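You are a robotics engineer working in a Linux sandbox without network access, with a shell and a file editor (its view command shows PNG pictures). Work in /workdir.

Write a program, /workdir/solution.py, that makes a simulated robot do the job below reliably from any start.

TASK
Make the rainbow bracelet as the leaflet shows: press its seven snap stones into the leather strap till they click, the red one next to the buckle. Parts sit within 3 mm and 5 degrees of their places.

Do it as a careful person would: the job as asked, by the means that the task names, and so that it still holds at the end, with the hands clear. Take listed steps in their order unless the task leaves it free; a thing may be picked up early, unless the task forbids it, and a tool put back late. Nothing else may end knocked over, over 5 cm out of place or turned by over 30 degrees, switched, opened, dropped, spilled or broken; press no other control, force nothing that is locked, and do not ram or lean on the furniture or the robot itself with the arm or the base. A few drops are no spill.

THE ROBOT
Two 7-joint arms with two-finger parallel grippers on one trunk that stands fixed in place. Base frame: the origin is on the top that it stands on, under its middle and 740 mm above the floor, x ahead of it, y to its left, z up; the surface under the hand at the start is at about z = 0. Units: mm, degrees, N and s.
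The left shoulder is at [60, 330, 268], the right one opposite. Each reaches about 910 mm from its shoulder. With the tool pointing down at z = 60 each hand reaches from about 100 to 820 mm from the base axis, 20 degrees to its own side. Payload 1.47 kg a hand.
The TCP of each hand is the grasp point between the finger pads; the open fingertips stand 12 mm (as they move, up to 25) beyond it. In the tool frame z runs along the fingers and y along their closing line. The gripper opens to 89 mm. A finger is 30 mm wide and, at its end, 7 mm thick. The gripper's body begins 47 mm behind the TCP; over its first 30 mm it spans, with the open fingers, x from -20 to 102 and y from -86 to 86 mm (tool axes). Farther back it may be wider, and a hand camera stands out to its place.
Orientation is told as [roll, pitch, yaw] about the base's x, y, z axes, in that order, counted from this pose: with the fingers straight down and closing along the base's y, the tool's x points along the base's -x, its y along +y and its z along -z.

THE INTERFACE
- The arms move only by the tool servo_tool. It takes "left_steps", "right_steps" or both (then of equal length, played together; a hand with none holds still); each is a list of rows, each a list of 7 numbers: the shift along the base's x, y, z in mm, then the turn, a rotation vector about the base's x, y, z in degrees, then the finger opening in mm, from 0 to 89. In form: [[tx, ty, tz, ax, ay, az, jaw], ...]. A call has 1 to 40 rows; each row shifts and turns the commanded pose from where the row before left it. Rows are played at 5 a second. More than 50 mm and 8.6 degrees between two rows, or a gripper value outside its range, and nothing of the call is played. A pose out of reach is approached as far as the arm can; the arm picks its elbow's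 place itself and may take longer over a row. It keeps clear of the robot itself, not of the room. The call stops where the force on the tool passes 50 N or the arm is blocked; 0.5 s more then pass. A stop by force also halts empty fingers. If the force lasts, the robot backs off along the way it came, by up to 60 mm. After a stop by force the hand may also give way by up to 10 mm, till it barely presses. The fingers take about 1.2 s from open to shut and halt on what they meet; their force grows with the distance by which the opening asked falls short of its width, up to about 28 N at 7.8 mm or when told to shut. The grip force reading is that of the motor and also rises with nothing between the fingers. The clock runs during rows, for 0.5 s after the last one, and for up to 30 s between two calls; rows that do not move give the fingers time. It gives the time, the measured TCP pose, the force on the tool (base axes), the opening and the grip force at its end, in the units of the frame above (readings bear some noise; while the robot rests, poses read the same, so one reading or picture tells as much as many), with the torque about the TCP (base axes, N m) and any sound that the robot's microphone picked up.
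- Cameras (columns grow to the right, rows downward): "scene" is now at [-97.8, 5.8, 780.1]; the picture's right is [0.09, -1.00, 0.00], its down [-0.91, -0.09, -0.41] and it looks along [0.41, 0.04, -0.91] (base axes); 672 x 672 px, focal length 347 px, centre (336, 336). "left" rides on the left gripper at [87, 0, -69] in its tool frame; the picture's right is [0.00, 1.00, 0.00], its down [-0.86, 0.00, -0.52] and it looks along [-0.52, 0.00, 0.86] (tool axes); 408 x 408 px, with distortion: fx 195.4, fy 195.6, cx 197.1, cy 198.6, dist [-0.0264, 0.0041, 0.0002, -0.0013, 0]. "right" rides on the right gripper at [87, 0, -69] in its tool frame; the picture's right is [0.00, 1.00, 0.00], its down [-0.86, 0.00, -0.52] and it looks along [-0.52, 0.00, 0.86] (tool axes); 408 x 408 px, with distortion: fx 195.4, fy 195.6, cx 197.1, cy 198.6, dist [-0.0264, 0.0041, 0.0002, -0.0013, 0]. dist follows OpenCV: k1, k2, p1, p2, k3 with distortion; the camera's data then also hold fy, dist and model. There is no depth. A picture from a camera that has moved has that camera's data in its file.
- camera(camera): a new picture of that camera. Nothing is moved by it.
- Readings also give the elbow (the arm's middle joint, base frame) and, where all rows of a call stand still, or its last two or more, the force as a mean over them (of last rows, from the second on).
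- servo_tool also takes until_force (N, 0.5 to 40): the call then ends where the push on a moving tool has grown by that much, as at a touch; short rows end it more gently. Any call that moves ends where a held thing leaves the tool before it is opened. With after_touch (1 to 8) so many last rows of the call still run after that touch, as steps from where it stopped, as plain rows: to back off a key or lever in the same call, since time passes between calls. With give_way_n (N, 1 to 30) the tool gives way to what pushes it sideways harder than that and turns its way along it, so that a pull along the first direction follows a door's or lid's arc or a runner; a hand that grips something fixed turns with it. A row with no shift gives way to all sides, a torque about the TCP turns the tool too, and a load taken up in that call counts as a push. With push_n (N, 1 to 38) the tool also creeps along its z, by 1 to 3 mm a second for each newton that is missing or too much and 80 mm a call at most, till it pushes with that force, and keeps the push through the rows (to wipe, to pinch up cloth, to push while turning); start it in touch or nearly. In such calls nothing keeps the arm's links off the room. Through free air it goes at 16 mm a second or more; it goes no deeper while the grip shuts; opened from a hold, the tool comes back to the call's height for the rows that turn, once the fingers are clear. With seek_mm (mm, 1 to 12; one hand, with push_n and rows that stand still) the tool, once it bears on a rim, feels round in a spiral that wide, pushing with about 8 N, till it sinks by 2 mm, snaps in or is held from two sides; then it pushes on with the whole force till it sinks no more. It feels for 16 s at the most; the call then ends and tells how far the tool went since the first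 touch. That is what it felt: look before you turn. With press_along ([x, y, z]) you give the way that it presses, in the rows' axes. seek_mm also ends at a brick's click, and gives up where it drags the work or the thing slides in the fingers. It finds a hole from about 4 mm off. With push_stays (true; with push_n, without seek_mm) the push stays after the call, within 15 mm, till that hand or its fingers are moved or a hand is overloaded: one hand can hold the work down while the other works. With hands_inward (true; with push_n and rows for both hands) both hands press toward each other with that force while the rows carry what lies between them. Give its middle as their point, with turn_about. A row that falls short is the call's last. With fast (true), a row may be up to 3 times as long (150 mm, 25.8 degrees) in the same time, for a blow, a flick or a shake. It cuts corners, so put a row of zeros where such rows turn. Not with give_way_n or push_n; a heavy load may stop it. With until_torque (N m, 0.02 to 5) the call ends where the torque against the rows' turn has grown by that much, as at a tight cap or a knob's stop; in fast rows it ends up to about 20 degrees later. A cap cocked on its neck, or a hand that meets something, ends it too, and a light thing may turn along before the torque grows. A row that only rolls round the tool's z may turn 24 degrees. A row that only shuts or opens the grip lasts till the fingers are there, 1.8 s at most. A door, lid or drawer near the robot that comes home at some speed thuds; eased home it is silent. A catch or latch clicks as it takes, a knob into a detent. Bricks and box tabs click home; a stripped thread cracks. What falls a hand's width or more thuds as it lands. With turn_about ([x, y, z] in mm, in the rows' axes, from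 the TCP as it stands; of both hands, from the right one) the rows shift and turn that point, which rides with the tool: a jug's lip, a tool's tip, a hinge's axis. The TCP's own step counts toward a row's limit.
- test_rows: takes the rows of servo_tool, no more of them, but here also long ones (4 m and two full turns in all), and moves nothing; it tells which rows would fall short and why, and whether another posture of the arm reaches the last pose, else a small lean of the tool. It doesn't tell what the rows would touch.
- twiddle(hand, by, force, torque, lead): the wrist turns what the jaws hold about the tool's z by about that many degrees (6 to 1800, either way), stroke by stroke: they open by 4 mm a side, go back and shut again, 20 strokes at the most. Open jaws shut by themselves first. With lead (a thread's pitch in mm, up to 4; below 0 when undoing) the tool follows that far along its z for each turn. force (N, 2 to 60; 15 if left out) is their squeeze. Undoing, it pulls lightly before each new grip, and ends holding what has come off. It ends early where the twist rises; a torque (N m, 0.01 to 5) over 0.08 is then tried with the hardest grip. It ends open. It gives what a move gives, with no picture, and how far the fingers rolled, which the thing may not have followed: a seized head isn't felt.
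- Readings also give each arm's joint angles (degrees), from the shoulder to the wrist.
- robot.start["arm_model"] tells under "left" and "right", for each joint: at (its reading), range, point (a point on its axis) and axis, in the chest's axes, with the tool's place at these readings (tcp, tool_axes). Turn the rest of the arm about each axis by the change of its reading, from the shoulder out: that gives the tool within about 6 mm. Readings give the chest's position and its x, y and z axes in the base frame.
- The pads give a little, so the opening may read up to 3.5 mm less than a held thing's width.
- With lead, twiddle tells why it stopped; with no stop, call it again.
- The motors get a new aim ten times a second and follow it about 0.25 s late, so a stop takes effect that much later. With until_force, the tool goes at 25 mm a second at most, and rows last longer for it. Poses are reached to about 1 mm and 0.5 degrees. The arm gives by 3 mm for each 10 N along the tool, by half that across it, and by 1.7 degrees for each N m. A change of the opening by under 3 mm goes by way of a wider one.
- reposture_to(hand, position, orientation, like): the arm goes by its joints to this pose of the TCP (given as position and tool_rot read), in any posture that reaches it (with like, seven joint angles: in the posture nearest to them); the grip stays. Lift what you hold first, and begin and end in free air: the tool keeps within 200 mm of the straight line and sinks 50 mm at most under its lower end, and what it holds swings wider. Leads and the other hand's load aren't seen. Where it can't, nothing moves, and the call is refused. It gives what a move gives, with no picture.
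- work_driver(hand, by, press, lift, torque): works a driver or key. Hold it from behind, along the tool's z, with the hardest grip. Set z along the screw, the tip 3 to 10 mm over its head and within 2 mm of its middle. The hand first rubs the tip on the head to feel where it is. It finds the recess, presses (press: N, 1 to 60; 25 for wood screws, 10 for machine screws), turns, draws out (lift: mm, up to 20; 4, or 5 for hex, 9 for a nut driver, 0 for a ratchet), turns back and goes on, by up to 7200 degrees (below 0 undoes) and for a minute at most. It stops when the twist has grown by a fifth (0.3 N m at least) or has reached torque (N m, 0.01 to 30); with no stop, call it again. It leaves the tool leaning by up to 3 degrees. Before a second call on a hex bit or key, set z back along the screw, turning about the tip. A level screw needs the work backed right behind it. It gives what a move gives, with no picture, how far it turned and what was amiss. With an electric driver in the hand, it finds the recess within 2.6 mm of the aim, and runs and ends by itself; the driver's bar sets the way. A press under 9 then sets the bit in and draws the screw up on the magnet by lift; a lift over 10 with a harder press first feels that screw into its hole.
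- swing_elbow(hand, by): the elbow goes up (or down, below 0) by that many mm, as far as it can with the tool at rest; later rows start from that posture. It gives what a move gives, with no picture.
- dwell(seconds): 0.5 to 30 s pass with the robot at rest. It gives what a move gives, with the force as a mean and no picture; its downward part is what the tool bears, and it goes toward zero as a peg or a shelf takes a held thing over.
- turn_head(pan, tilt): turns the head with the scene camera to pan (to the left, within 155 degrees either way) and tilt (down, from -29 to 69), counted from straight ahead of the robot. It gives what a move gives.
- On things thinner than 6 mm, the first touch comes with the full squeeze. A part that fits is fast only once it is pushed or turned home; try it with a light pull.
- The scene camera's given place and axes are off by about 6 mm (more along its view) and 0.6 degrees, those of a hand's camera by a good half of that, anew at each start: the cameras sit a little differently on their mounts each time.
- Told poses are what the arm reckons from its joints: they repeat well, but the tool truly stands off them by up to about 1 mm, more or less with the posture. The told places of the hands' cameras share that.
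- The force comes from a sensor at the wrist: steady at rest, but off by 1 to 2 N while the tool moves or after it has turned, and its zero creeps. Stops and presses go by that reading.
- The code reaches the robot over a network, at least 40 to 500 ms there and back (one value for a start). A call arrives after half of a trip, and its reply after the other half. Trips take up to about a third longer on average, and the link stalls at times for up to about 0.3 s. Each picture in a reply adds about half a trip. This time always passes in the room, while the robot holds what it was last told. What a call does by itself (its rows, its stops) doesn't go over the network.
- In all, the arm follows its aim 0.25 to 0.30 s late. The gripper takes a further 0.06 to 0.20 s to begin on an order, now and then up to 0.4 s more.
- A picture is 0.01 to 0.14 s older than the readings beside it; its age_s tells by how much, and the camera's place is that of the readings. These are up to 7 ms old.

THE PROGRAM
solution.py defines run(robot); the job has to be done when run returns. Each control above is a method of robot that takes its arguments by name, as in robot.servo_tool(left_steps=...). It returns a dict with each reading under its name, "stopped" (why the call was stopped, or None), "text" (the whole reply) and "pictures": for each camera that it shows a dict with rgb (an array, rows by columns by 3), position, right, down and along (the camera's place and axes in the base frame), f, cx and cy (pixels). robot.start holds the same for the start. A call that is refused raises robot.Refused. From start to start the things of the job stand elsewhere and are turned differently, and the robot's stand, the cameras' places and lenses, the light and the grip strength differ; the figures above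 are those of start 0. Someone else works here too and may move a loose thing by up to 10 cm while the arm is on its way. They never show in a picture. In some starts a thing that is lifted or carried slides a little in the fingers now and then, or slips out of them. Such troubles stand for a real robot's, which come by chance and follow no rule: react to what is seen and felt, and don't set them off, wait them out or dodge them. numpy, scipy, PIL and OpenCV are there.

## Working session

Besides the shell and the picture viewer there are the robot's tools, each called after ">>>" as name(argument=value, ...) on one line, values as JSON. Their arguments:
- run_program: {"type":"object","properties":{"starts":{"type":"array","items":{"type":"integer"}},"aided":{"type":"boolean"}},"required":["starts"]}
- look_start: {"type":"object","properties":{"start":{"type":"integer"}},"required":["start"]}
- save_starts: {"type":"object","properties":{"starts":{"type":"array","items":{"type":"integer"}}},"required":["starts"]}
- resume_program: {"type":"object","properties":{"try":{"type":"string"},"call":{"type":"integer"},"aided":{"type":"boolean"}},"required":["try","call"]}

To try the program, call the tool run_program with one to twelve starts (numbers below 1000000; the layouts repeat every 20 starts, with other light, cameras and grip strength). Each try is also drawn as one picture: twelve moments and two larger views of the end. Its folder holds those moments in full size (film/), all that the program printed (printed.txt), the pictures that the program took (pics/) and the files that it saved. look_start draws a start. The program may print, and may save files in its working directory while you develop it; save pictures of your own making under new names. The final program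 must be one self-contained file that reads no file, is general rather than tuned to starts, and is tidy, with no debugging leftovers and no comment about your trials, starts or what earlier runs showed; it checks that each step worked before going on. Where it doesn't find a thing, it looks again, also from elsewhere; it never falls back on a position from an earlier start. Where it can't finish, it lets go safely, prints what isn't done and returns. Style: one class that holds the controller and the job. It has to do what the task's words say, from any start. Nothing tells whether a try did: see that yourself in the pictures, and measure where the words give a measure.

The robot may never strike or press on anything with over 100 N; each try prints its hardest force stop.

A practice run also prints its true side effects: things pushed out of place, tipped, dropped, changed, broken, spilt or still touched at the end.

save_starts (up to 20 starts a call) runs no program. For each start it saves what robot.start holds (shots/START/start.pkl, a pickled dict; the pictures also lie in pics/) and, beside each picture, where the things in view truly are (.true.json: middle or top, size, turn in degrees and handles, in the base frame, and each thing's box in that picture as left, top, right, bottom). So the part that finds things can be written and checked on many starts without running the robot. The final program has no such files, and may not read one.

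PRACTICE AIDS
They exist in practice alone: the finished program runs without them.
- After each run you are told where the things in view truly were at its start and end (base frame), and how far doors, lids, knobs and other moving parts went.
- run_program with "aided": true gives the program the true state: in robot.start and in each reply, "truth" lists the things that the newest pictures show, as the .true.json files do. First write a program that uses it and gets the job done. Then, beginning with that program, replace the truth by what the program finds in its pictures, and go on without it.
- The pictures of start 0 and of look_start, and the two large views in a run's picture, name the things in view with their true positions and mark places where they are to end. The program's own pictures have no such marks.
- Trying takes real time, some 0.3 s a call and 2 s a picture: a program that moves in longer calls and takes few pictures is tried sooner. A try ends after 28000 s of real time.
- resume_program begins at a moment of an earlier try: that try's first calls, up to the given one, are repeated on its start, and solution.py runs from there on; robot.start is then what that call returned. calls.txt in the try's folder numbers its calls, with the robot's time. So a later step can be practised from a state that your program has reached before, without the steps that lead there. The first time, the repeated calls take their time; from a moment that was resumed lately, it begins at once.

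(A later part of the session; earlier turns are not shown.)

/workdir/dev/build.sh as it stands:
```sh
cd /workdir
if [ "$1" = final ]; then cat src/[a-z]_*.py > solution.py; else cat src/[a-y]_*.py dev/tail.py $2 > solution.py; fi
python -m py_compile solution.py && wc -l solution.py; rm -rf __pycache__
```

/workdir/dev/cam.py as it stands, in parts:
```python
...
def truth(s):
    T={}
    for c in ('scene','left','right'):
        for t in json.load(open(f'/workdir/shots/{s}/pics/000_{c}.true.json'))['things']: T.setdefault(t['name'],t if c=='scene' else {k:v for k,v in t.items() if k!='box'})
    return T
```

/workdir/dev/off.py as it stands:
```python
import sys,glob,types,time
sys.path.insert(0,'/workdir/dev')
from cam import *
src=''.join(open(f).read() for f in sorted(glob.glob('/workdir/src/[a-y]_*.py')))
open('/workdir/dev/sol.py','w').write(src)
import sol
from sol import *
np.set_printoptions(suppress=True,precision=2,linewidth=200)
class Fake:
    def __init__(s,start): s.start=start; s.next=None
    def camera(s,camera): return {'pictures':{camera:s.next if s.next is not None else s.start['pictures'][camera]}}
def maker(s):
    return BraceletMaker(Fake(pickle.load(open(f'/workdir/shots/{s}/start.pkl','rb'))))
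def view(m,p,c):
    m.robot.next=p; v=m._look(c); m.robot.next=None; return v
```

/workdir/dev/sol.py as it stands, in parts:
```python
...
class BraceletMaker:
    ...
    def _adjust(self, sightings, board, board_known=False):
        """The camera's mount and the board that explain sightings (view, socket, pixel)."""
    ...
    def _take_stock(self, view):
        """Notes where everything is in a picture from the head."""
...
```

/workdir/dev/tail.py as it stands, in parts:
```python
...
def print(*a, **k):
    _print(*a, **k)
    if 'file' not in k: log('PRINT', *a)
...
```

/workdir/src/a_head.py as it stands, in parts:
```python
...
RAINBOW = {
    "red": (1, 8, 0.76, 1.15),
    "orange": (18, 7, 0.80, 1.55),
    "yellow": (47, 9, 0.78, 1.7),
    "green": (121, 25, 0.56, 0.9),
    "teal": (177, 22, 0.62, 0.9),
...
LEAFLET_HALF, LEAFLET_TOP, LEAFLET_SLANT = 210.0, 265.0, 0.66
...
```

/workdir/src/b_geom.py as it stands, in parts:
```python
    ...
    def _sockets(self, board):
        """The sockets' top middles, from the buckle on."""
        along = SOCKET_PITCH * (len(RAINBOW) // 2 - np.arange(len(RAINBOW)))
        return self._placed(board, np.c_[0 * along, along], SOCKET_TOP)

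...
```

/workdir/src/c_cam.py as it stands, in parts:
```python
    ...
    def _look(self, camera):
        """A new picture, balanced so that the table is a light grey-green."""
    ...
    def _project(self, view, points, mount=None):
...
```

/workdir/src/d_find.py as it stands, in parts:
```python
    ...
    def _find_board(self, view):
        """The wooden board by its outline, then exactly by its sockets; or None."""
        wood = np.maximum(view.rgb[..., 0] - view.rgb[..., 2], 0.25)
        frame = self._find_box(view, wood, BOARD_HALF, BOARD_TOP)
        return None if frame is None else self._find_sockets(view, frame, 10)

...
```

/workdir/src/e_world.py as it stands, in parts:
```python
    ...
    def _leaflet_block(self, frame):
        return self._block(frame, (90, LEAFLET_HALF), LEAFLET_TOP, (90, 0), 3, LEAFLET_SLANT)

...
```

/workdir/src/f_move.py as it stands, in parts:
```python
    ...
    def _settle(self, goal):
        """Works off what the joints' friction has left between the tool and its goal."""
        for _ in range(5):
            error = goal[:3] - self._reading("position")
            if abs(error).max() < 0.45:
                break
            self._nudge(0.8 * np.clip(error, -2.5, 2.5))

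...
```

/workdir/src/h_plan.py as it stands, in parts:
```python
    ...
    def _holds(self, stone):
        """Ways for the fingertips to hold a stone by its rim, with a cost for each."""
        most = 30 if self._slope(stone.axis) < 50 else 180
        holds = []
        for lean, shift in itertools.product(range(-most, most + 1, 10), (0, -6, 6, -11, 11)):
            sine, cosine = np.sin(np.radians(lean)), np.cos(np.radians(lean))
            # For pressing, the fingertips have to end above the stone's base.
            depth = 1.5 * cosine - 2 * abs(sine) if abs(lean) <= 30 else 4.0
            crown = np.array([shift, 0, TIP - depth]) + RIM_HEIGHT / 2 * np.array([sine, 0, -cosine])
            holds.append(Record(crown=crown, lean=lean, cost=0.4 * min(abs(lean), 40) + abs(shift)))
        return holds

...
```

```bash
cd /workdir/dev && cat > t2.py <<'E'
from off import *
B=[(175,90),(175,140),(275,90),(75,40),(225,90),(225,40),(175,40),(125,40),(225,40),(175,140),(175,40),(125,-60),(125,-10),(125,90),(225,90),(225,40),(225,40),(125,90),(175,40),(225,140)]
for s in map(int,sys.argv[1:]):
    m=maker(s); t=time.time(); v=m._look('scene'); m.board=seen=m._find_board(v); m._take_stock(v)
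    m.board=np.array([*B[s%20],0.]); seen[2]+=180*round(-seen[2]/180)
    m.mounts['scene']=m._adjust([(v,*p) for p in enumerate(m._project(v,m._sockets(seen)))],m.board,True)[0]
    m._take_stock(v); T=truth(s)
    e={c:round(float(np.linalg.norm(m.loose[c][:2]-T[c+' snap stone']['centre'][:2])),1) if c in m.loose else None for c in RAINBOW}
    sp=[round(float(min([np.linalg.norm(p[:2]-T[c+' snap stone']['centre'][:2]) for p in m.spares]))) for c in('white','black','pink')]
    print(s,list(e.values()),'sp',len(m.spares),sp,'pad',m.pad[:2]-T['snap display pad']['centre'][:2],'leaf',[ (l-[T['leaflet']['centre'][0]-96,T['leaflet']['centre'][1],0]).round(0).tolist() for l in m.leaflets],'%.1fs'%(time.time()-t))
E
(python t2.py $(seq 0 29) > /tmp/o1 &  python t2.py $(seq 30 59) > /tmp/o2; wait); cat /tmp/o1 /tmp/o2
```

```text
0 [2.3, 1.8, 0.3, 2.4, 0.4, 1.2, 1.1] sp 3 [2, 4, 2] pad [0. 0.] leaf [[0.0, 1.0, 0.0], [0.0, -603.0, -1.0]] 3.5s
1 [1.8, 1.8, 1.6, 4.6, 3.8, 2.4, 2.5] sp 3 [4, 6, 2] pad [-1.  0.] leaf [[-2.0, 1.0, 0.0], [2.0, -595.0, 0.0]] 3.4s
2 [0.7, 0.8, 2.0, 2.1, 0.6, 0.2, 0.8] sp 3 [2, 1, 1] pad [1. 0.] leaf [[2.0, -1.0, 0.0], [4.0, -605.0, 0.0]] 3.4s
3 [1.4, 0.6, 1.0, 1.2, 2.0, 1.1, 0.7] sp 3 [2, 1, 2] pad [1. 0.] leaf [[4.0, -6.0, 0.0], [0.0, -584.0, 0.0]] 3.1s
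4 [2.4, 4.3, 1.0, 3.4, 1.5, 3.1, 1.5] sp 3 [3, 2, 2] pad [-1.  1.] leaf [[-2.0, 1.0, 0.0], [0.0, -597.0, 0.0]] 3.3s
5 [2.3, 2.4, 1.1, 3.7, 4.5, 3.6, 1.9] sp 4 [2, 3, 4] pad [-1.  1.] leaf [[-2.0, 0.0, 2.0], [0.0, -574.0, 0.0]] 3.4s
6 [3.1, 3.3, 1.0, 3.7, 3.3, 3.3, 0.6] sp 3 [3, 2, 2] pad [-1.  0.] leaf [[0.0, 1.0, 0.0], [0.0, -597.0, 0.0]] 3.2s
7 [1.9, 5.3, 2.7, 2.9, 1.8, 4.1, 1.0] sp 3 [0, 2, 1] pad [2.9  0.94] leaf [[6.0, 13.0, -2.0], [6.0, -647.0, 0.0]] 3.3s
8 [1.9, 3.8, 0.8, 3.8, 1.8, 2.2, 0.9] sp 3 [3, 1, 1] pad [1. 0.] leaf [[0.0, -3.0, 2.0], [2.0, -527.0, 0.0]] 3.3s
9 [2.1, 1.2, 0.9, 1.1, 2.8, 1.8, 2.2] sp 3 [1, 1, 1] pad [2. 0.] leaf [[5.0, 7.0, -1.0], [1.0, -581.0, 0.0]] 3.6s
10 [2.8, 3.7, 1.5, 2.6, 1.7, 0.8, 1.3] sp 4 [5, 3, 1] pad [3. 0.] leaf [[5.0, -10.0, 2.0]] 3.5s
11 [0.8, 1.9, 1.6, 0.7, 0.7, 1.1, 0.4] sp 3 [1, 1, 1] pad [2. 0.] leaf [[3.0, 1.0, -2.0], [251.0, 361.0, 2.0]] 3.7s
12 [1.1, 1.3, 0.4, 3.9, 2.2, 1.5, 3.1] sp 3 [2, 2, 1] pad [2.14 1.17] leaf [[5.0, -8.0, 2.0]] 3.3s
13 [3.5, 4.8, 2.0, 5.0, 3.7, 2.5, 2.0] sp 3 [5, 3, 5] pad [-2. -1.] leaf [[-2.0, -1.0, 0.0], [-4.0, -597.0, 0.0]] 3.5s
14 [2.7, 0.7, 1.7, 3.4, 5.5, 0.5, 2.2] sp 3 [5, 3, 1] pad [-0.95  1.  ] leaf [[0.0, 3.0, 0.0], [-2.0, -595.0, 0.0]] 3.4s
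15 [0.6, 1.8, 1.7, 1.8, 1.2, 2.5, 2.1] sp 4 [3, 1, 2] pad [ 1. -1.] leaf [[16.0, -588.0, 0.0], [2.0, -4.0, 2.0]] 3.6s
16 [1.0, 1.4, 0.6, 3.0, 0.1, 1.2, 1.8] sp 3 [3, 1, 2] pad [1. 0.] leaf [[1.0, 1.0, 1.0], [13.0, -691.0, -1.0]] 3.4s
17 [2.5, 2.4, 1.7, 2.1, 3.2, 2.0, 3.1] sp 4 [1, 2, 2] pad [0. 0.] leaf [[-1.0, -1.0, 0.0], [-7.0, -545.0, -1.0]] 3.4s
18 [1.7, 1.1, 1.5, 2.3, 3.6, 1.6, 0.9] sp 3 [3, 3, 1] pad [0. 0.] leaf [[-4.0, -641.0, 0.0], [0.0, -1.0, 2.0]] 3.5s
19 [1.0, 0.8, 1.8, 2.0, 0.9, None, 2.0] sp 3 [0, 2, 0] pad [2. 0.] leaf [[6.0, -607.0, 0.0], [4.0, -3.0, 0.0]] 3.7s
20 [4.8, 4.8, 1.7, 7.3, 3.3, 4.3, 2.1] sp 3 [6, 3, 4] pad [-2.  0.] leaf [[-4.0, -1.0, 0.0], [-6.0, -595.0, 0.0]] 3.4s
21 [1.5, 1.7, 1.1, 0.6, 0.9, 0.9, 0.6] sp 3 [2, 1, 1] pad [1. 1.] leaf [[2.0, 3.0, 0.0], [6.0, -597.0, 0.0]] 3.6s
22 [1.5, 2.2, 0.6, 3.3, 3.0, 2.0, 0.5] sp 3 [2, 4, 4] pad [0. 0.] leaf [[0.0, 1.0, 0.0], [-4.0, -597.0, 0.0]] 3.5s
23 [2.0, 0.4, 0.1, 1.2, 2.7, 1.2, 0.5] sp 3 [1, 1, 1] pad [1. 0.] leaf [[4.0, -592.0, 0.0], [4.0, -6.0, 0.0]] 3.3s
24 [2.1, 1.6, 3.4, 2.6, 3.8, 2.2, 0.8] sp 3 [2, 2, 2] pad [3. 0.] leaf [[6.0, 7.0, 0.0], [6.0, -607.0, 0.0]] 3.3s
25 [0.2, 2.1, 0.4, 2.7, 2.3, 4.1, 1.9] sp 4 [1, 2, 2] pad [0. 0.] leaf [[0.0, -2.0, 2.0], [0.0, -580.0, 0.0]] 3.5s
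26 [0.2, 1.5, 1.2, 2.1, 1.6, 0.7, 1.1] sp 3 [2, 1, 1] pad [1. 0.] leaf [[2.0, -1.0, 0.0], [0.0, -607.0, -1.0]] 3.4s
30 [6.2, 2.4, 2.4, 2.7, 5.0, 2.4, 4.2] sp 3 [5, 3, 3] pad [-2. -1.] leaf [[-10.0, 489.0, 1.0], [230.0, 905.0, 2.0]] 3.8s
31 [2.0, 2.9, 2.4, 2.1, 3.6, 1.6, 0.4] sp 4 [4, 2, 0] pad [3. 0.] leaf [[5.0, -5.0, -2.0], [257.0, 383.0, 3.0]] 3.5sTraceback (most recent call last):
  File "/workdir/dev/t2.py", line 9, in <module>
    sp=[round(float(min([np.linalg.norm(p[:2]-T[c+' snap stone']['centre'][:2]) for p in m.spares]))) for c in('white','black','pink')]
                                              ~^^^^^^^^^^^^^^^^^
KeyError: 'pink snap stone'
Traceback (most recent call last):
  File "/workdir/dev/t2.py", line 9, in <module>
    sp=[round(float(min([np.linalg.norm(p[:2]-T[c+' snap stone']['centre'][:2]) for p in m.spares]))) for c in('white','black','pink')]
                                              ~^^^^^^^^^^^^^^^^^
KeyError: 'white snap stone'
```

>>> run_program(starts=[0], aided=true)

```text
start 0: the program ran to its end; ended at 316 s after 237 calls; force stops 0; side effects: none; picture: runs/010_start0/film.png
truly, at the start (base frame, mm): red snap stone middle [291.0, -59.0, 8.0], turned -24.0 degrees; orange snap stone middle [391.0, 86.0, 8.0], turned 98.0 degrees; yellow snap stone middle [243.0, 92.0, 8.0], turned 73.0 degrees; green snap stone middle [259.0, 319.0, 8.0], turned -37.0 degrees; teal snap stone middle [345.0, -10.0, 12.0], turned -90.0 degrees; blue snap stone middle [323.0, 226.0, 9.0], turned 145.0 degrees; purple snap stone middle [226.0, 38.0, 8.0], turned 127.0 degrees; leaflet middle [519.0, 90.0, 133.0], turned -90.0 degrees; white snap stone middle [345.0, 140.0, 12.0], turned -90.0 degrees;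 pink snap stone middle [295.0, 140.0, 12.0], turned -90.0 degrees; black snap stone middle [345.0, 40.0, 12.0], turned -90.0 degrees; snap display pad middle [320.0, 90.0, 4.0], turned -90.0 degrees; letter l punch middle [343.0, -318.0, 16.0], turned 90.0 degrees; letter k punch middle [287.0, -318.0, 16.0], turned -90.0 degrees; star punch middle [343.0, -369.0, 16.0], turned -96.0 degrees; letter v punch middle [287.0, -369.0, 16.0], turned 90.0 degrees
truly, at the end (base frame, mm): red snap stone middle [175.0, 165.0, 26.0], turned -25.0 degrees; orange snap stone middle [175.0, 140.0, 26.0], turned -27.0 degrees; yellow snap stone middle [175.0, 115.0, 26.0], turned -17.0 degrees; green snap stone middle [175.0, 90.0, 26.0], turned -75.0 degrees; teal snap stone middle [175.0, 65.0, 26.0], turned -90.0 degrees; blue snap stone middle [175.0, 40.0, 26.0], turned 139.0 degrees; purple snap stone middle [175.0, 15.0, 26.0], turned 38.0 degrees; heart punch middle [287.0, -420.0, 16.0], turned -86.0 degrees; letter v punch middle [287.0, -369.0, 16.0], turned 90.0 degrees; letter t punch middle [343.0, -420.0, 16.0], turned 0.0 degrees; star punch middle [343.0, -369.0, 16.0], turned -96.0 degrees; letter u punch middle [287.0, -471.0, 16.0], turned 0.0 degrees; letter k punch middle [287.0, -318.0, 16.0], turned -90.0 degrees; letter y punch middle [343.0, -471.0, 16.0], turned 93.0 degrees; type tray middle [315.0, -420.0, 6.0], turned -90.0 degrees; letter l punch middle [343.0, -318.0, 16.0], turned 90.0 degrees
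All seven stones are snapped in.
clock 315.4 calls 237 pics 35 tests 52
```

```bash
cd /workdir; cut -c1-200 runs/010_start0/log.txt | head -110; grep -v '^  #' runs/010_start0/log.txt | tail -32| cut -c1-200; ls runs/010_start0/pics | head -8
```

```text
  #1 t1.7 l 2r [ 0.   0.  36.6]  p [390.9, 247.8, 340.4] [0.0, -0.2, 0.1] F [0.0, 0.1, -0.5] gap 26.6  
  #3 t7.4 l 23r [-90.9 152.2  -0.4]  p [299.4, 399.7, 340.5] [0.1, 0.3, 180.0] F [-0.2, 0.4, 0.2] gap 26.6  
  #4 t9.0 r 1r [ 0.   0.  13.5]  p [384.8, -75.2, 340.3] [0.1, -0.1, 0.0] F [-0.1, -0.1, 0.1] gap 26.6  
  #6 t14.7 r 23r [ -84.8 -324.8   -0.3]  p [299.4, -399.9, 340.2] [-0.3, 0.2, 180.0] F [0.2, -0.8, 0.5] gap 26.6  
  #7 turn_head {'pan': 0, 'tilt': 65} 
  #8 dwell {'seconds': 0.5} 
  #9 camera {'camera': 'scene'} 
STOCK [182.  93.   0.] pad [327.  93.   0.] leaf [array([431.,  93.,   0.]), array([ 429., -511.,    0.])] 
    {'red': array([295.8, -56. ,  13. ]), 'orange': array([397. ,  89.1,  13. ]), 'yellow': array([248.6,  94.3,  13. ]), 'green': array([264.9, 319.9,  13. ]), 'teal': array([352.3,  -6.9,  13. ]), '
  #11 t24.3 r 17r [-152.4  492.9 -218.5]  p [148.1, 92.9, 120.0] [0.3, -0.1, 179.8] F [0.3, -0.5, 0.1] gap 26.6  
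  #12 t25.4 r 1r [0. 0. 0.]  p [147.9, 93.1, 121.1] [0.1, -0.1, 179.8] F [0.2, -0.3, 0.2] gap 26.6  
  #13 camera {'camera': 'right'} 
  #15 t29.1 r 10r [ 22.1 -33.    0.6]  p [169.8, 59.6, 121.6] [0.0, -0.2, -110.0] F [0.0, -0.6, 0.0] gap 26.6  
  #16 t30.1 r 1r [0. 0. 0.]  p [169.8, 59.8, 121.8] [0.1, -0.2, -110.1] F [0.4, -0.7, 0.2] gap 26.6  
  #17 camera {'camera': 'right'} 
  #19 t34.0 r 11r [46.3 36.   0.2]  p [215.9, 96.0, 121.8] [-13.8, -5.9, -39.3] F [-0.3, -0.3, -0.1] gap 26.6  
  #20 t35.1 r 1r [0. 0. 0.]  p [215.7, 96.1, 121.8] [-13.7, -5.9, -39.4] F [0.0, -0.3, -0.4] gap 26.6  
  #21 camera {'camera': 'right'} 
CAL right [2.5, -2.4, -3.23, -0.19, -0.0, 0.06] [175.64, 89.21, -0.01]
STOCK [175.6  89.2  -0. ] pad [320.  89.   0.] leaf [array([423.,  89.,   0.]), array([ 423. , -515. ,   -0.8])] 
    {'red': array([288.9, -59.6,  13. ]), 'orange': array([389.4,  84.9,  13. ]), 'yellow': array([241.9,  90.4,  13. ]), 'green': array([258., 315.,  13.]), 'teal': array([345.1, -10.6,  13. ]), 'blu
ATTEMPT red
  #23 t39.5 r 6r [  84.7 -165.3  -33.8]  p [300.0, -69.8, 87.9] [-0.2, 0.2, -39.7] F [0.4, -0.7, -0.2] gap 26.6  
  #24 t40.5 r 1r [0. 0. 0.]  p [300.2, -69.6, 88.0] [-0.3, 0.1, -39.7] F [0.6, -0.4, 0.0] gap 26.6  
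  #25 camera {'camera': 'right'} 
  #27 t44.0 r 9r [-16.4  -4.1   0. ]  p [284.5, -74.1, 88.1] [0.1, -0.2, -110.0] F [0.1, -0.9, 0.0] gap 26.6  
  #28 t45.1 r 1r [0. 0. 0.]  p [284.6, -74.3, 88.3] [0.1, -0.1, -109.9] F [0.4, -0.9, 0.2] gap 26.6  
  #29 camera {'camera': 'right'} 
FIT red 2 [290.8 -60.1  10. ] [0. 0. 0.] 0.3 TRUE [291.0, -59.0, 8.0] tilt 0 pad [319.6  89.    0.1]
PLAN red right hold [ 0.   0.  20.6] 0 grip [290.8 -60.1  30.6   0.    0.  270. ] set [175.7 164.2  48.3   0.    0.  270. ] cost 6 True cpu 0.2
  #33 t48.3 r 3r [ 6.2 14.2 -2.7]  p [290.4, -59.8, 85.7] [0.0, 0.2, -90.1] F [0.3, -0.3, -0.1] gap 26.6  
  #34 t49.3 r 1r [0. 0. 0.]  p [290.3, -59.9, 85.7] [0.0, 0.2, -90.2] F [0.1, -0.5, -0.3] gap 26.6  
  #35 camera {'camera': 'right'} 
FIT red 3 [290.9 -60.1  10. ] [0. 0. 0.] 0.31 TRUE [291.0, -59.0, 8.0] tilt 0 pad [320.1  89.    0.1]
  #36 t51.5 r 3r [  0.6  -0.2 -40.1]  p [291.1, -60.6, 45.2] [0.2, -0.2, -90.1] F [0.1, -1.0, 0.2] gap 26.6  
  #37 t52.5 r 1r [-0.1  0.4  0.3]  p [291.4, -59.8, 45.6] [0.2, -0.1, -90.1] F [0.2, -1.0, 0.1] gap 26.6  
  #38 t53.6 r 1r [-0.4 -0.2 -0. ]  p [291.4, -59.8, 45.6] [0.2, -0.1, -90.1] F [0.2, -1.0, 0.2] gap 26.6  
  #39 t54.6 r 1r [-0.4 -0.2 -0. ]  p [290.2, -60.2, 45.3] [0.2, -0.1, -90.1] F [0.1, -1.2, 0.1] gap 26.6  
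  #40 t55.7 r 1r [0.6 0.1 0.2]  p [291.2, -60.0, 45.4] [0.2, -0.1, -90.1] F [0.2, -0.7, 0.2] gap 26.6  
  #41 t57.3 r 4r [ -0.3  -0.1 -14.8] {'until_force': 6.0} p [290.4, -60.5, 30.5] [0.2, -0.2, -90.1] F [0.2, 0.1, 0.0] gap 26.6  
  #42 t58.4 r 1r [0.4 0.3 0.1]  p [290.3, -60.6, 30.5] [0.2, -0.1, -90.1] F [0.5, 0.3, 0.2] gap 26.6  
  #43 t59.4 r 1r [0.5 0.4 0.1]  p [291.5, -59.4, 30.9] [0.2, -0.1, -90.1] F [0.4, 0.2, -0.1] gap 26.6  
  #44 t60.4 r 1r [-0.5 -0.6 -0.2]  p [291.3, -59.5, 30.8] [0.2, -0.1, -90.1] F [0.3, 0.3, 0.0] gap 26.6  
  #45 t61.5 r 1r [-0.3 -0.5 -0.2]  p [290.1, -60.4, 30.6] [0.2, -0.1, -90.1] F [0.4, 0.3, 0.0] gap 26.6  
  #46 t62.5 r 1r [ 0.7  0.2 -0. ]  p [291.4, -60.4, 30.7] [0.2, -0.1, -90.1] F [0.3, 0.1, -0.1] gap 26.6  
  #47 t63.9 r 1r [0. 0. 0.]  p [291.4, -60.3, 30.7] [0.2, -0.1, -89.6] F [0.2, 0.6, 0.4] gap 20.0  
  #48 t65.5 r 4r [ 0.   0.  50.1]  p [291.6, -60.5, 80.9] [-0.3, -0.1, -90.0] F [-0.1, 0.1, -0.4] gap 20.0  
HELD red [ 0.2 -0.  20.7]
  #50 t68.3 r 8r [-115.9  224.5   -0.1]  p [175.2, 164.4, 81.0] [0.1, -0.1, -89.8] F [0.0, 0.1, 0.0] gap 20.0  
  #51 t70.1 r 5r [  0.5  -0.4 -23.6] {'until_force': 6.0} p [175.5, 163.6, 57.6] [0.1, 0.4, -90.2] F [0.3, 0.4, 0.6] gap 20.0  
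  #52 t74.1 r 17r [  0.   0. -17.] {'until_force': 13.0} p [175.7, 163.4, 48.4] [0.2, 0.3, -90.2] F [-0.2, -0.4, -0.4] gap 20.0 HEARD snap STOP stopped in row 16 (right hand): the force on the tool ch
  #53 t75.5 r 1r [0. 0. 0.]  p [175.7, 163.4, 48.4] [0.2, 0.3, -90.2] F [-0.2, -0.2, -0.9] gap 26.3  
  #54 t77.2 r 4r [ 0.  0. 55.]  p [175.6, 164.2, 103.4] [0.2, 0.4, -90.2] F [-0.1, 0.0, -0.6] gap 26.3  
  #55 camera {'camera': 'right'} 
CONFIRM ['red'] [] ['TRUE [175.0, 165.0, 26.0] tilt 0']
ATTEMPT orange
  #57 t82.3 r 18r [ 124.4 -564.2  236.6]  p [299.7, -399.5, 338.8] [0.0, -0.3, 179.9] F [-0.3, -0.3, -0.3] gap 26.3  
  #59 t86.6 l 15r [-158.5 -310.  -218.4]  p [139.8, 90.3, 121.8] [-0.1, 0.1, 179.9] F [0.2, 0.5, -0.1] gap 26.6  
  #60 t87.7 l 1r [0. 0. 0.]  p [140.1, 90.1, 121.9] [0.0, 0.0, 179.9] F [0.4, 0.3, 0.0] gap 26.6  
  #61 camera {'camera': 'left'} 
  #63 t91.3 l 10r [23.6 32.  -0.2]  p [163.3, 121.6, 121.7] [0.1, -0.1, 109.9] F [-0.1, 0.3, 0.1] gap 26.6  
  #64 t92.3 l 1r [0. 0. 0.]  p [163.2, 121.6, 121.7] [0.1, -0.1, 110.0] F [0.0, 0.6, -0.1] gap 26.6  
  #65 camera {'camera': 'left'} 
  #67 t96.1 l 11r [ 50.6 -33.5  -1.2]  p [214.2, 89.4, 120.4] [14.5, -3.5, 39.8] F [0.0, 0.4, 0.3] gap 26.6  
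  #68 t97.2 l 1r [0. 0. 0.]  p [214.3, 89.3, 120.6] [14.4, -3.6, 39.9] F [0.4, 0.3, 0.2] gap 26.6  
  #69 camera {'camera': 'left'} 
CAL left [2.01, -0.6, 3.11, 0.44, -0.13, -0.01] [174.68, 90.34, 0.06]
  #71 t100.1 l 6r [183.7   0.3 -32.6]  p [398.1, 89.9, 88.5] [0.1, 0.0, 40.0] F [0.3, 0.8, -0.3] gap 26.6  
  #72 t101.1 l 1r [0. 0. 0.]  p [398.0, 89.8, 88.6] [0.0, -0.1, 39.9] F [0.3, 0.4, -0.1] gap 26.6  
  #73 camera {'camera': 'left'} 
  #75 t104.6 l 9r [-16.7   4.2  -0.6]  p [381.0, 93.6, 88.0] [0.0, -0.2, 109.9] F [0.1, 0.7, 0.1] gap 26.6  
  #76 t105.6 l 1r [0. 0. 0.]  p [380.8, 93.4, 87.9] [0.0, -0.2, 109.7] F [0.1, 0.5, 0.1] gap 26.6  
  #77 camera {'camera': 'left'} 
FIT orange 2 [390.8  86.6  10. ] [0. 0. 0.] 0.3 TRUE [391.0, 86.0, 8.0] tilt 0 pad [319.4  89.9   0.1]
PLAN orange left hold [ 6.   0.  20.6] 0 grip [396.3  88.9  30.6   0.    0.   22.6] set [173.1 134.5  48.3   0.    0.  255.1] cost 20 True cpu 0.2
  #81 t110.3 l 11r [15.5 -4.5 -2.3]  p [396.3, 89.2, 85.3] [0.1, 0.3, 22.8] F [0.2, 0.6, 0.1] gap 26.6  
  #82 t111.4 l 1r [0. 0. 0.]  p [396.3, 89.2, 85.3] [0.1, 0.3, 22.8] F [0.2, 0.4, -0.1] gap 26.6  
  #83 camera {'camera': 'left'} 
FIT orange 3 [390.8  86.6  10. ] [0. 0. 0.] 0.28 TRUE [391.0, 86.0, 8.0] tilt 0 pad [319.5  90.8   0.1]
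  #84 t113.4 l 3r [  0.   -0.3 -39.7]  p [396.3, 89.0, 45.4] [0.0, -0.1, 22.8] F [0.3, 0.8, 0.3] gap 26.6  
  #85 t115.0 l 4r [  0.   -0.1 -14.8] {'until_force': 6.0} p [395.8, 88.7, 30.6] [0.0, -0.1, 22.3] F [0.2, -0.3, -0.3] gap 26.6  
  #86 t116.0 l 1r [0.4 0.2 0. ]  p [396.8, 88.8, 30.7] [0.0, -0.1, 22.3] F [0.0, 0.0, 0.0] gap 26.6  
  #87 t117.1 l 1r [-0.4  0.1 -0.1]  p [395.6, 88.9, 30.3] [0.0, -0.1, 22.3] F [0.0, 0.0, -0.5] gap 26.6  
  #88 t118.1 l 1r [0.6 0.  0.2]  p [397.0, 89.0, 30.3] [0.0, -0.1, 22.3] F [0.3, 0.1, 0.0] gap 26.6  
  #89 t119.2 l 1r [-0.5 -0.1  0.2]  p [395.7, 88.5, 31.3] [0.0, -0.1, 22.3] F [-0.1, -0.1, 0.0] gap 26.6  
  #90 t120.2 l 1r [ 0.5  0.3 -0.6]  p [396.8, 88.9, 30.0] [0.0, -0.1, 22.3] F [0.0, 0.2, -0.1] gap 26.6  
  #91 t121.6 l 1r [0. 0. 0.]  p [396.9, 89.7, 30.1] [0.0, -0.1, 22.3] F [0.1, -0.1, -0.2] gap 19.6  
  #92 t123.2 l 4r [ 0.   0.  50.7]  p [396.7, 89.6, 81.0] [0.0, -0.1, 22.3] F [0.6, 0.3, -0.1] gap 19.6  
HELD orange [ 6.9 -0.  20.1]
  #94 t130.3 l 30r [-223.8   44.1   -0.2]  p [171.4, 134.4, 80.5] [-0.2, 0.2, -104.9] F [0.2, 0.2, -0.3] gap 19.6  
  #95 t132.2 l 5r [  1.5  -0.7 -23.7] {'until_force': 6.0} p [172.6, 134.4, 57.9] [0.3, -0.1, -104.9] F [0.1, -0.2, -0.2] gap 19.6  
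  #96 t133.2 l 1r [ 0.2 -0.6 -0.9]  p [172.8, 133.2, 56.8] [0.3, -0.1, -104.9] F [-0.4, -0.2, -0.1] gap 19.6  
  #97 t134.2 l 1r [ 0.   0.4 -0. ]  p [172.7, 133.3, 56.8] [0.3, -0.1, -104.9] F [-0.1, -0.3, -0.2] gap 19.6  
  #98 t137.5 l 17r [  0.   0. -17.] {'until_force': 13.0} p [173.2, 133.9, 49.0] [0.3, -0.1, -104.9] F [-0.2, 0.6, 0.8] gap 19.6 HEARD snap STOP stopped in row 13 (left hand): the force on the tool ch
  #99 t139.0 l 1r [0. 0. 0.]  p [173.1, 133.9, 49.0] [0.2, -0.1, -104.9] F [0.0, 0.3, 0.2] gap 26.3  
  #100 t140.7 l 4r [ 0.  0. 55.]  p [173.8, 134.2, 104.3] [0.3, -0.1, -104.9] F [-0.5, 0.1, 0.4] gap 26.3  
  #101 camera {'camera': 'left'} 
CONFIRM ['orange'] [] ['TRUE [175.0, 140.0, 26.0] tilt 0']
ATTEMPT yellow
  #103 t142.8 l 3r [ 65.6 -57.5 -16.3]  p [238.9, 75.9, 88.3] [-0.5, 0.1, -109.8] F [0.1, 0.1, 0.2] gap 26.3  
  #104 t143.9 l 1r [0. 0. 0.]  p [238.7, 76.0, 88.2] [-0.3, 0.1, -109.8] F [-0.2, 0.2, 0.1] gap 26.3  
  #105 camera {'camera': 'left'} 
  #107 t147.4 l 9r [-9.2 14.8 -0.2]  p [230.1, 90.6, 88.5] [0.2, -0.1, 179.6] F [-0.3, 0.4, -0.1] gap 26.3  
  #108 t148.4 l 1r [0. 0. 0.]  p [230.3, 90.7, 88.5] [0.2, -0.1, 179.7] F [-0.6, 0.5, 0.2] gap 26.3  
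  #109 camera {'camera': 'left'} 
FIT yellow 2 [242.4  92.5  10. ] [0. 0. 0.] 0.28 TRUE [243.0, 92.0, 8.0] tilt 0 pad [319.6  90.1   0. ]
PLAN yellow left hold [ 0.   0.  20.6] 0 grip [242.4  92.5  30.6   0.    0.  180.1] set [174.7 115.3  48.3   0.    0.   90.1] cost 11 True cpu 0.2
  #113 t151.0 l 1r [12.1  1.8 -2.9]  p [242.6, 92.1, 84.9] [-0.3, -0.1, -179.8] F [-0.3, 0.0, 0.3] gap 26.3  
  #114 t152.1 l 1r [0. 0. 0.]  p [242.5, 92.0, 84.9] [-0.3, 0.0, -179.8] F [-0.1, 0.2, 0.2] gap 26.3  
  #115 camera {'camera': 'left'} 
ATTEMPT yellow
FIT yellow 2 [242.4  92.5  10. ] [0. 0. 0.] 0.28 TRUE [243.0, 92.0, 8.0] tilt 0 pad [319.6  90.1   0. ]
PLAN yellow left hold [ 0.   0.  20.6] 0 grip [242.4  92.5  30.6   0.    0.  180.1] set [174.7 115.3  48.3   0.    0.   90.1] cost 11 True cpu 0.2
FIT yellow 3 [242.4  92.4  10. ] [0. 0. 0.] 0.29 TRUE [243.0, 92.0, 8.0] tilt 0 pad [319.5  89.8   0. ]
HELD yellow [ 0.1 -0.  20.7]
CONFIRM ['yellow'] [] ['TRUE [175.0, 115.0, 26.0] tilt 0']
ATTEMPT green
FIT green 2 [258.2 319.5  10. ] [0. 0. 0.] 0.37 TRUE [259.0, 319.0, 8.0] tilt 0 pad [318.3  90.   -0.6]
PLAN green left hold [-0.5  0.  21. ] -10 grip [260.7 316.2  30.6   7.9   6.1 127.6] set [174.7  86.2  48.3  10.    0.   90.1] cost 14 True cpu 0.2
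FIT green 3 [258.3 319.4  10. ] [0. 0. 0.] 0.49 TRUE [259.0, 319.0, 8.0] tilt 0 pad [319.9  90.5   0.1]
HELD green [-0.5  0.  21.2]
CONFIRM ['green'] [] ['TRUE [175.0, 90.0, 26.0] tilt 0']
ATTEMPT teal
FIT teal 2 [344.5  -9.4  14. ] [0. 0. 0.] 0.2 TRUE [345.0, -10.0, 12.0] tilt 0 pad [319.4  90.2   0.1]
PLAN teal left hold [-6.   0.  20.6] 0 grip [344.5 -15.4  34.6   0.    0.   90.1] set [174.7  59.3  48.3   0.    0.   90.1] cost 9 True cpu 0.2
FIT teal 3 [344.5  -9.4  14. ] [0. 0. 0.] 0.21 TRUE [345.0, -10.0, 12.0] tilt 0 pad [319.   90.2   0.1]
HELD teal [-6.2  0.  20.5]
CONFIRM ['teal'] [] ['TRUE [175.0, 65.0, 26.0] tilt 0']
ATTEMPT blue
FIT blue 2 [322.5 227.9  10.1] [-26.7   4.2   0. ] 0.35 TRUE [323.0, 226.0, 9.0] tilt 34 pad [319.5  90.5  -0. ]
PLAN blue left hold [-10.5   0.   21. ] 10 grip [324.  232.   33.2 -36.7   4.3  88.9] set [174.7  33.7  50.2 -10.   -0.   90.1] cost 31 True cpu 0.3
FIT blue 3 [322.5 227.8  10.2] [-25.    3.8   0. ] 0.34 TRUE [323.0, 226.0, 9.0] tilt 34 pad [319.2  90.3  -0.1]
HELD blue [-10.8  -0.   20.9]
CONFIRM ['blue'] [] ['TRUE [175.0, 40.0, 26.0] tilt 0']
ATTEMPT purple
FIT purple 2 [226.   38.7  10. ] [0. 0. 0.] 0.25 TRUE [226.0, 38.0, 8.0] tilt 0 pad [319.7  90.6  -0. ]
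PLAN purple left hold [-6.   0.  20.6] 0 grip [232.   38.7  30.6   0.    0.  180.1] set [174.8   9.3  48.3   0.    0.   90.1] cost 15 True cpu 0.2
FIT purple 3 [225.9  38.6  10. ] [0. 0. 0.] 0.42 TRUE [226.0, 38.0, 8.0] tilt 0 pad [319.6  90.1   0. ]
HELD purple [-6.3 -0.  20.8]
CONFIRM ['purple'] [] ['TRUE [175.0, 15.0, 26.0] tilt 0']
PRINT All seven stones are snapped in.
PRINT clock 315.4 calls 237 pics 35 tests 52
000_left.json
000_left.png
000_right.json
000_right.png
000_scene.json
000_scene.png
011_scene.json
011_scene.png
```

View /workdir/runs/010_start0/film.png

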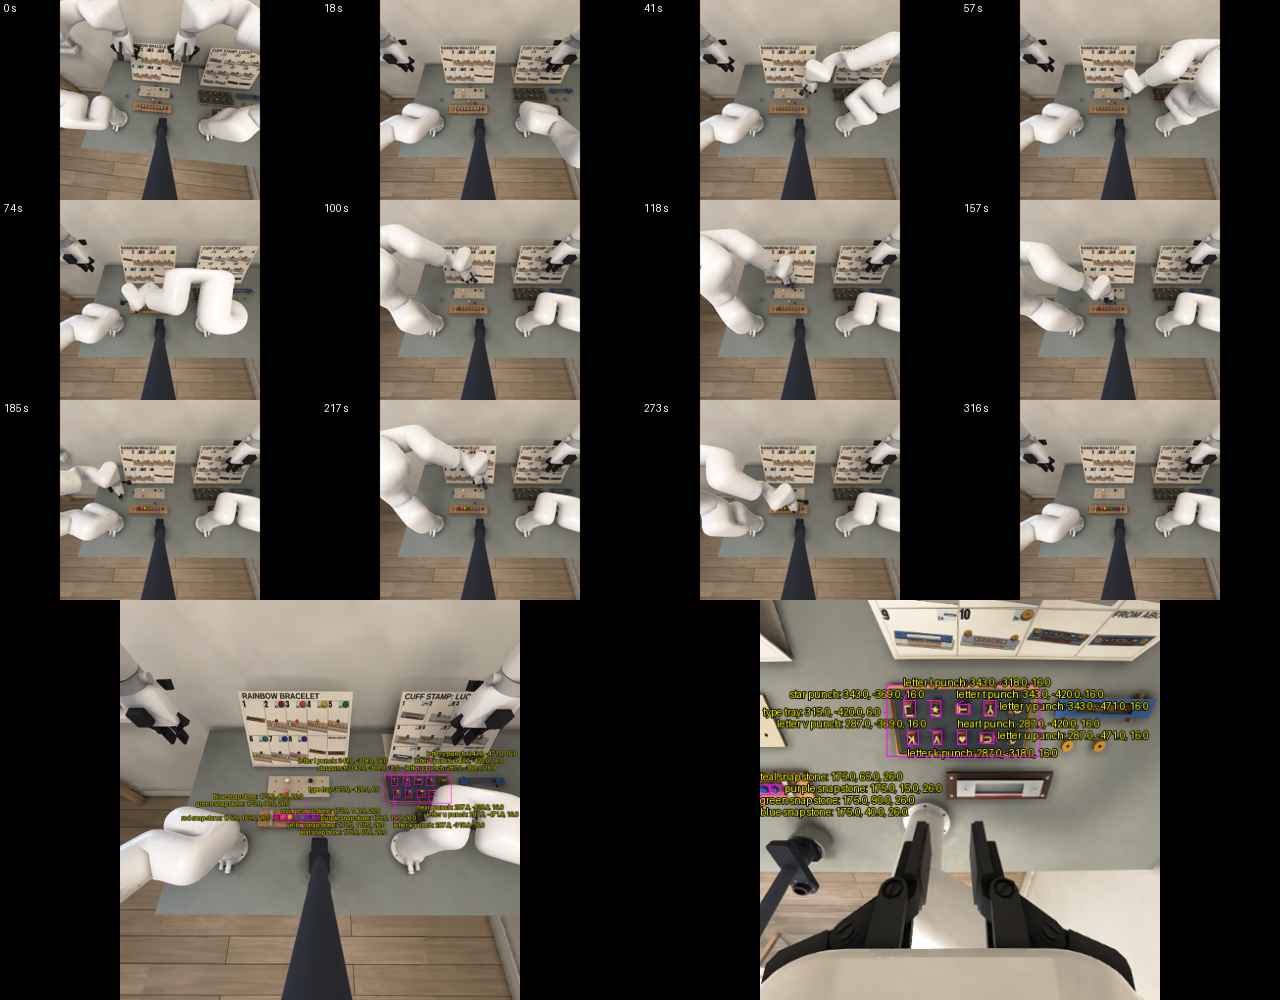

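```bash
cd /workdir/src && python - <<'E'
s=open('f_move.py').read()
s=s.replace("abs(error).max() < 0.45","abs(error).max() < 0.6")
open('f_move.py','w').write(s)
s=open('h_plan.py').read()
s=s.replace("cost=0.4 * min(abs(lean), 40) + abs(shift))","cost=0.5 * min(abs(lean), 40) + 1.3 * abs(shift))")
open('h_plan.py','w').write(s)
s=open('e_world.py').read()
s=s.replace("(90, 0), 3, LEAFLET_SLANT","(90, 0), 4, LEAFLET_SLANT")
open('e_world.py','w').write(s)
E
bash ../dev/build.sh
```

```text
1041 solution.py
```

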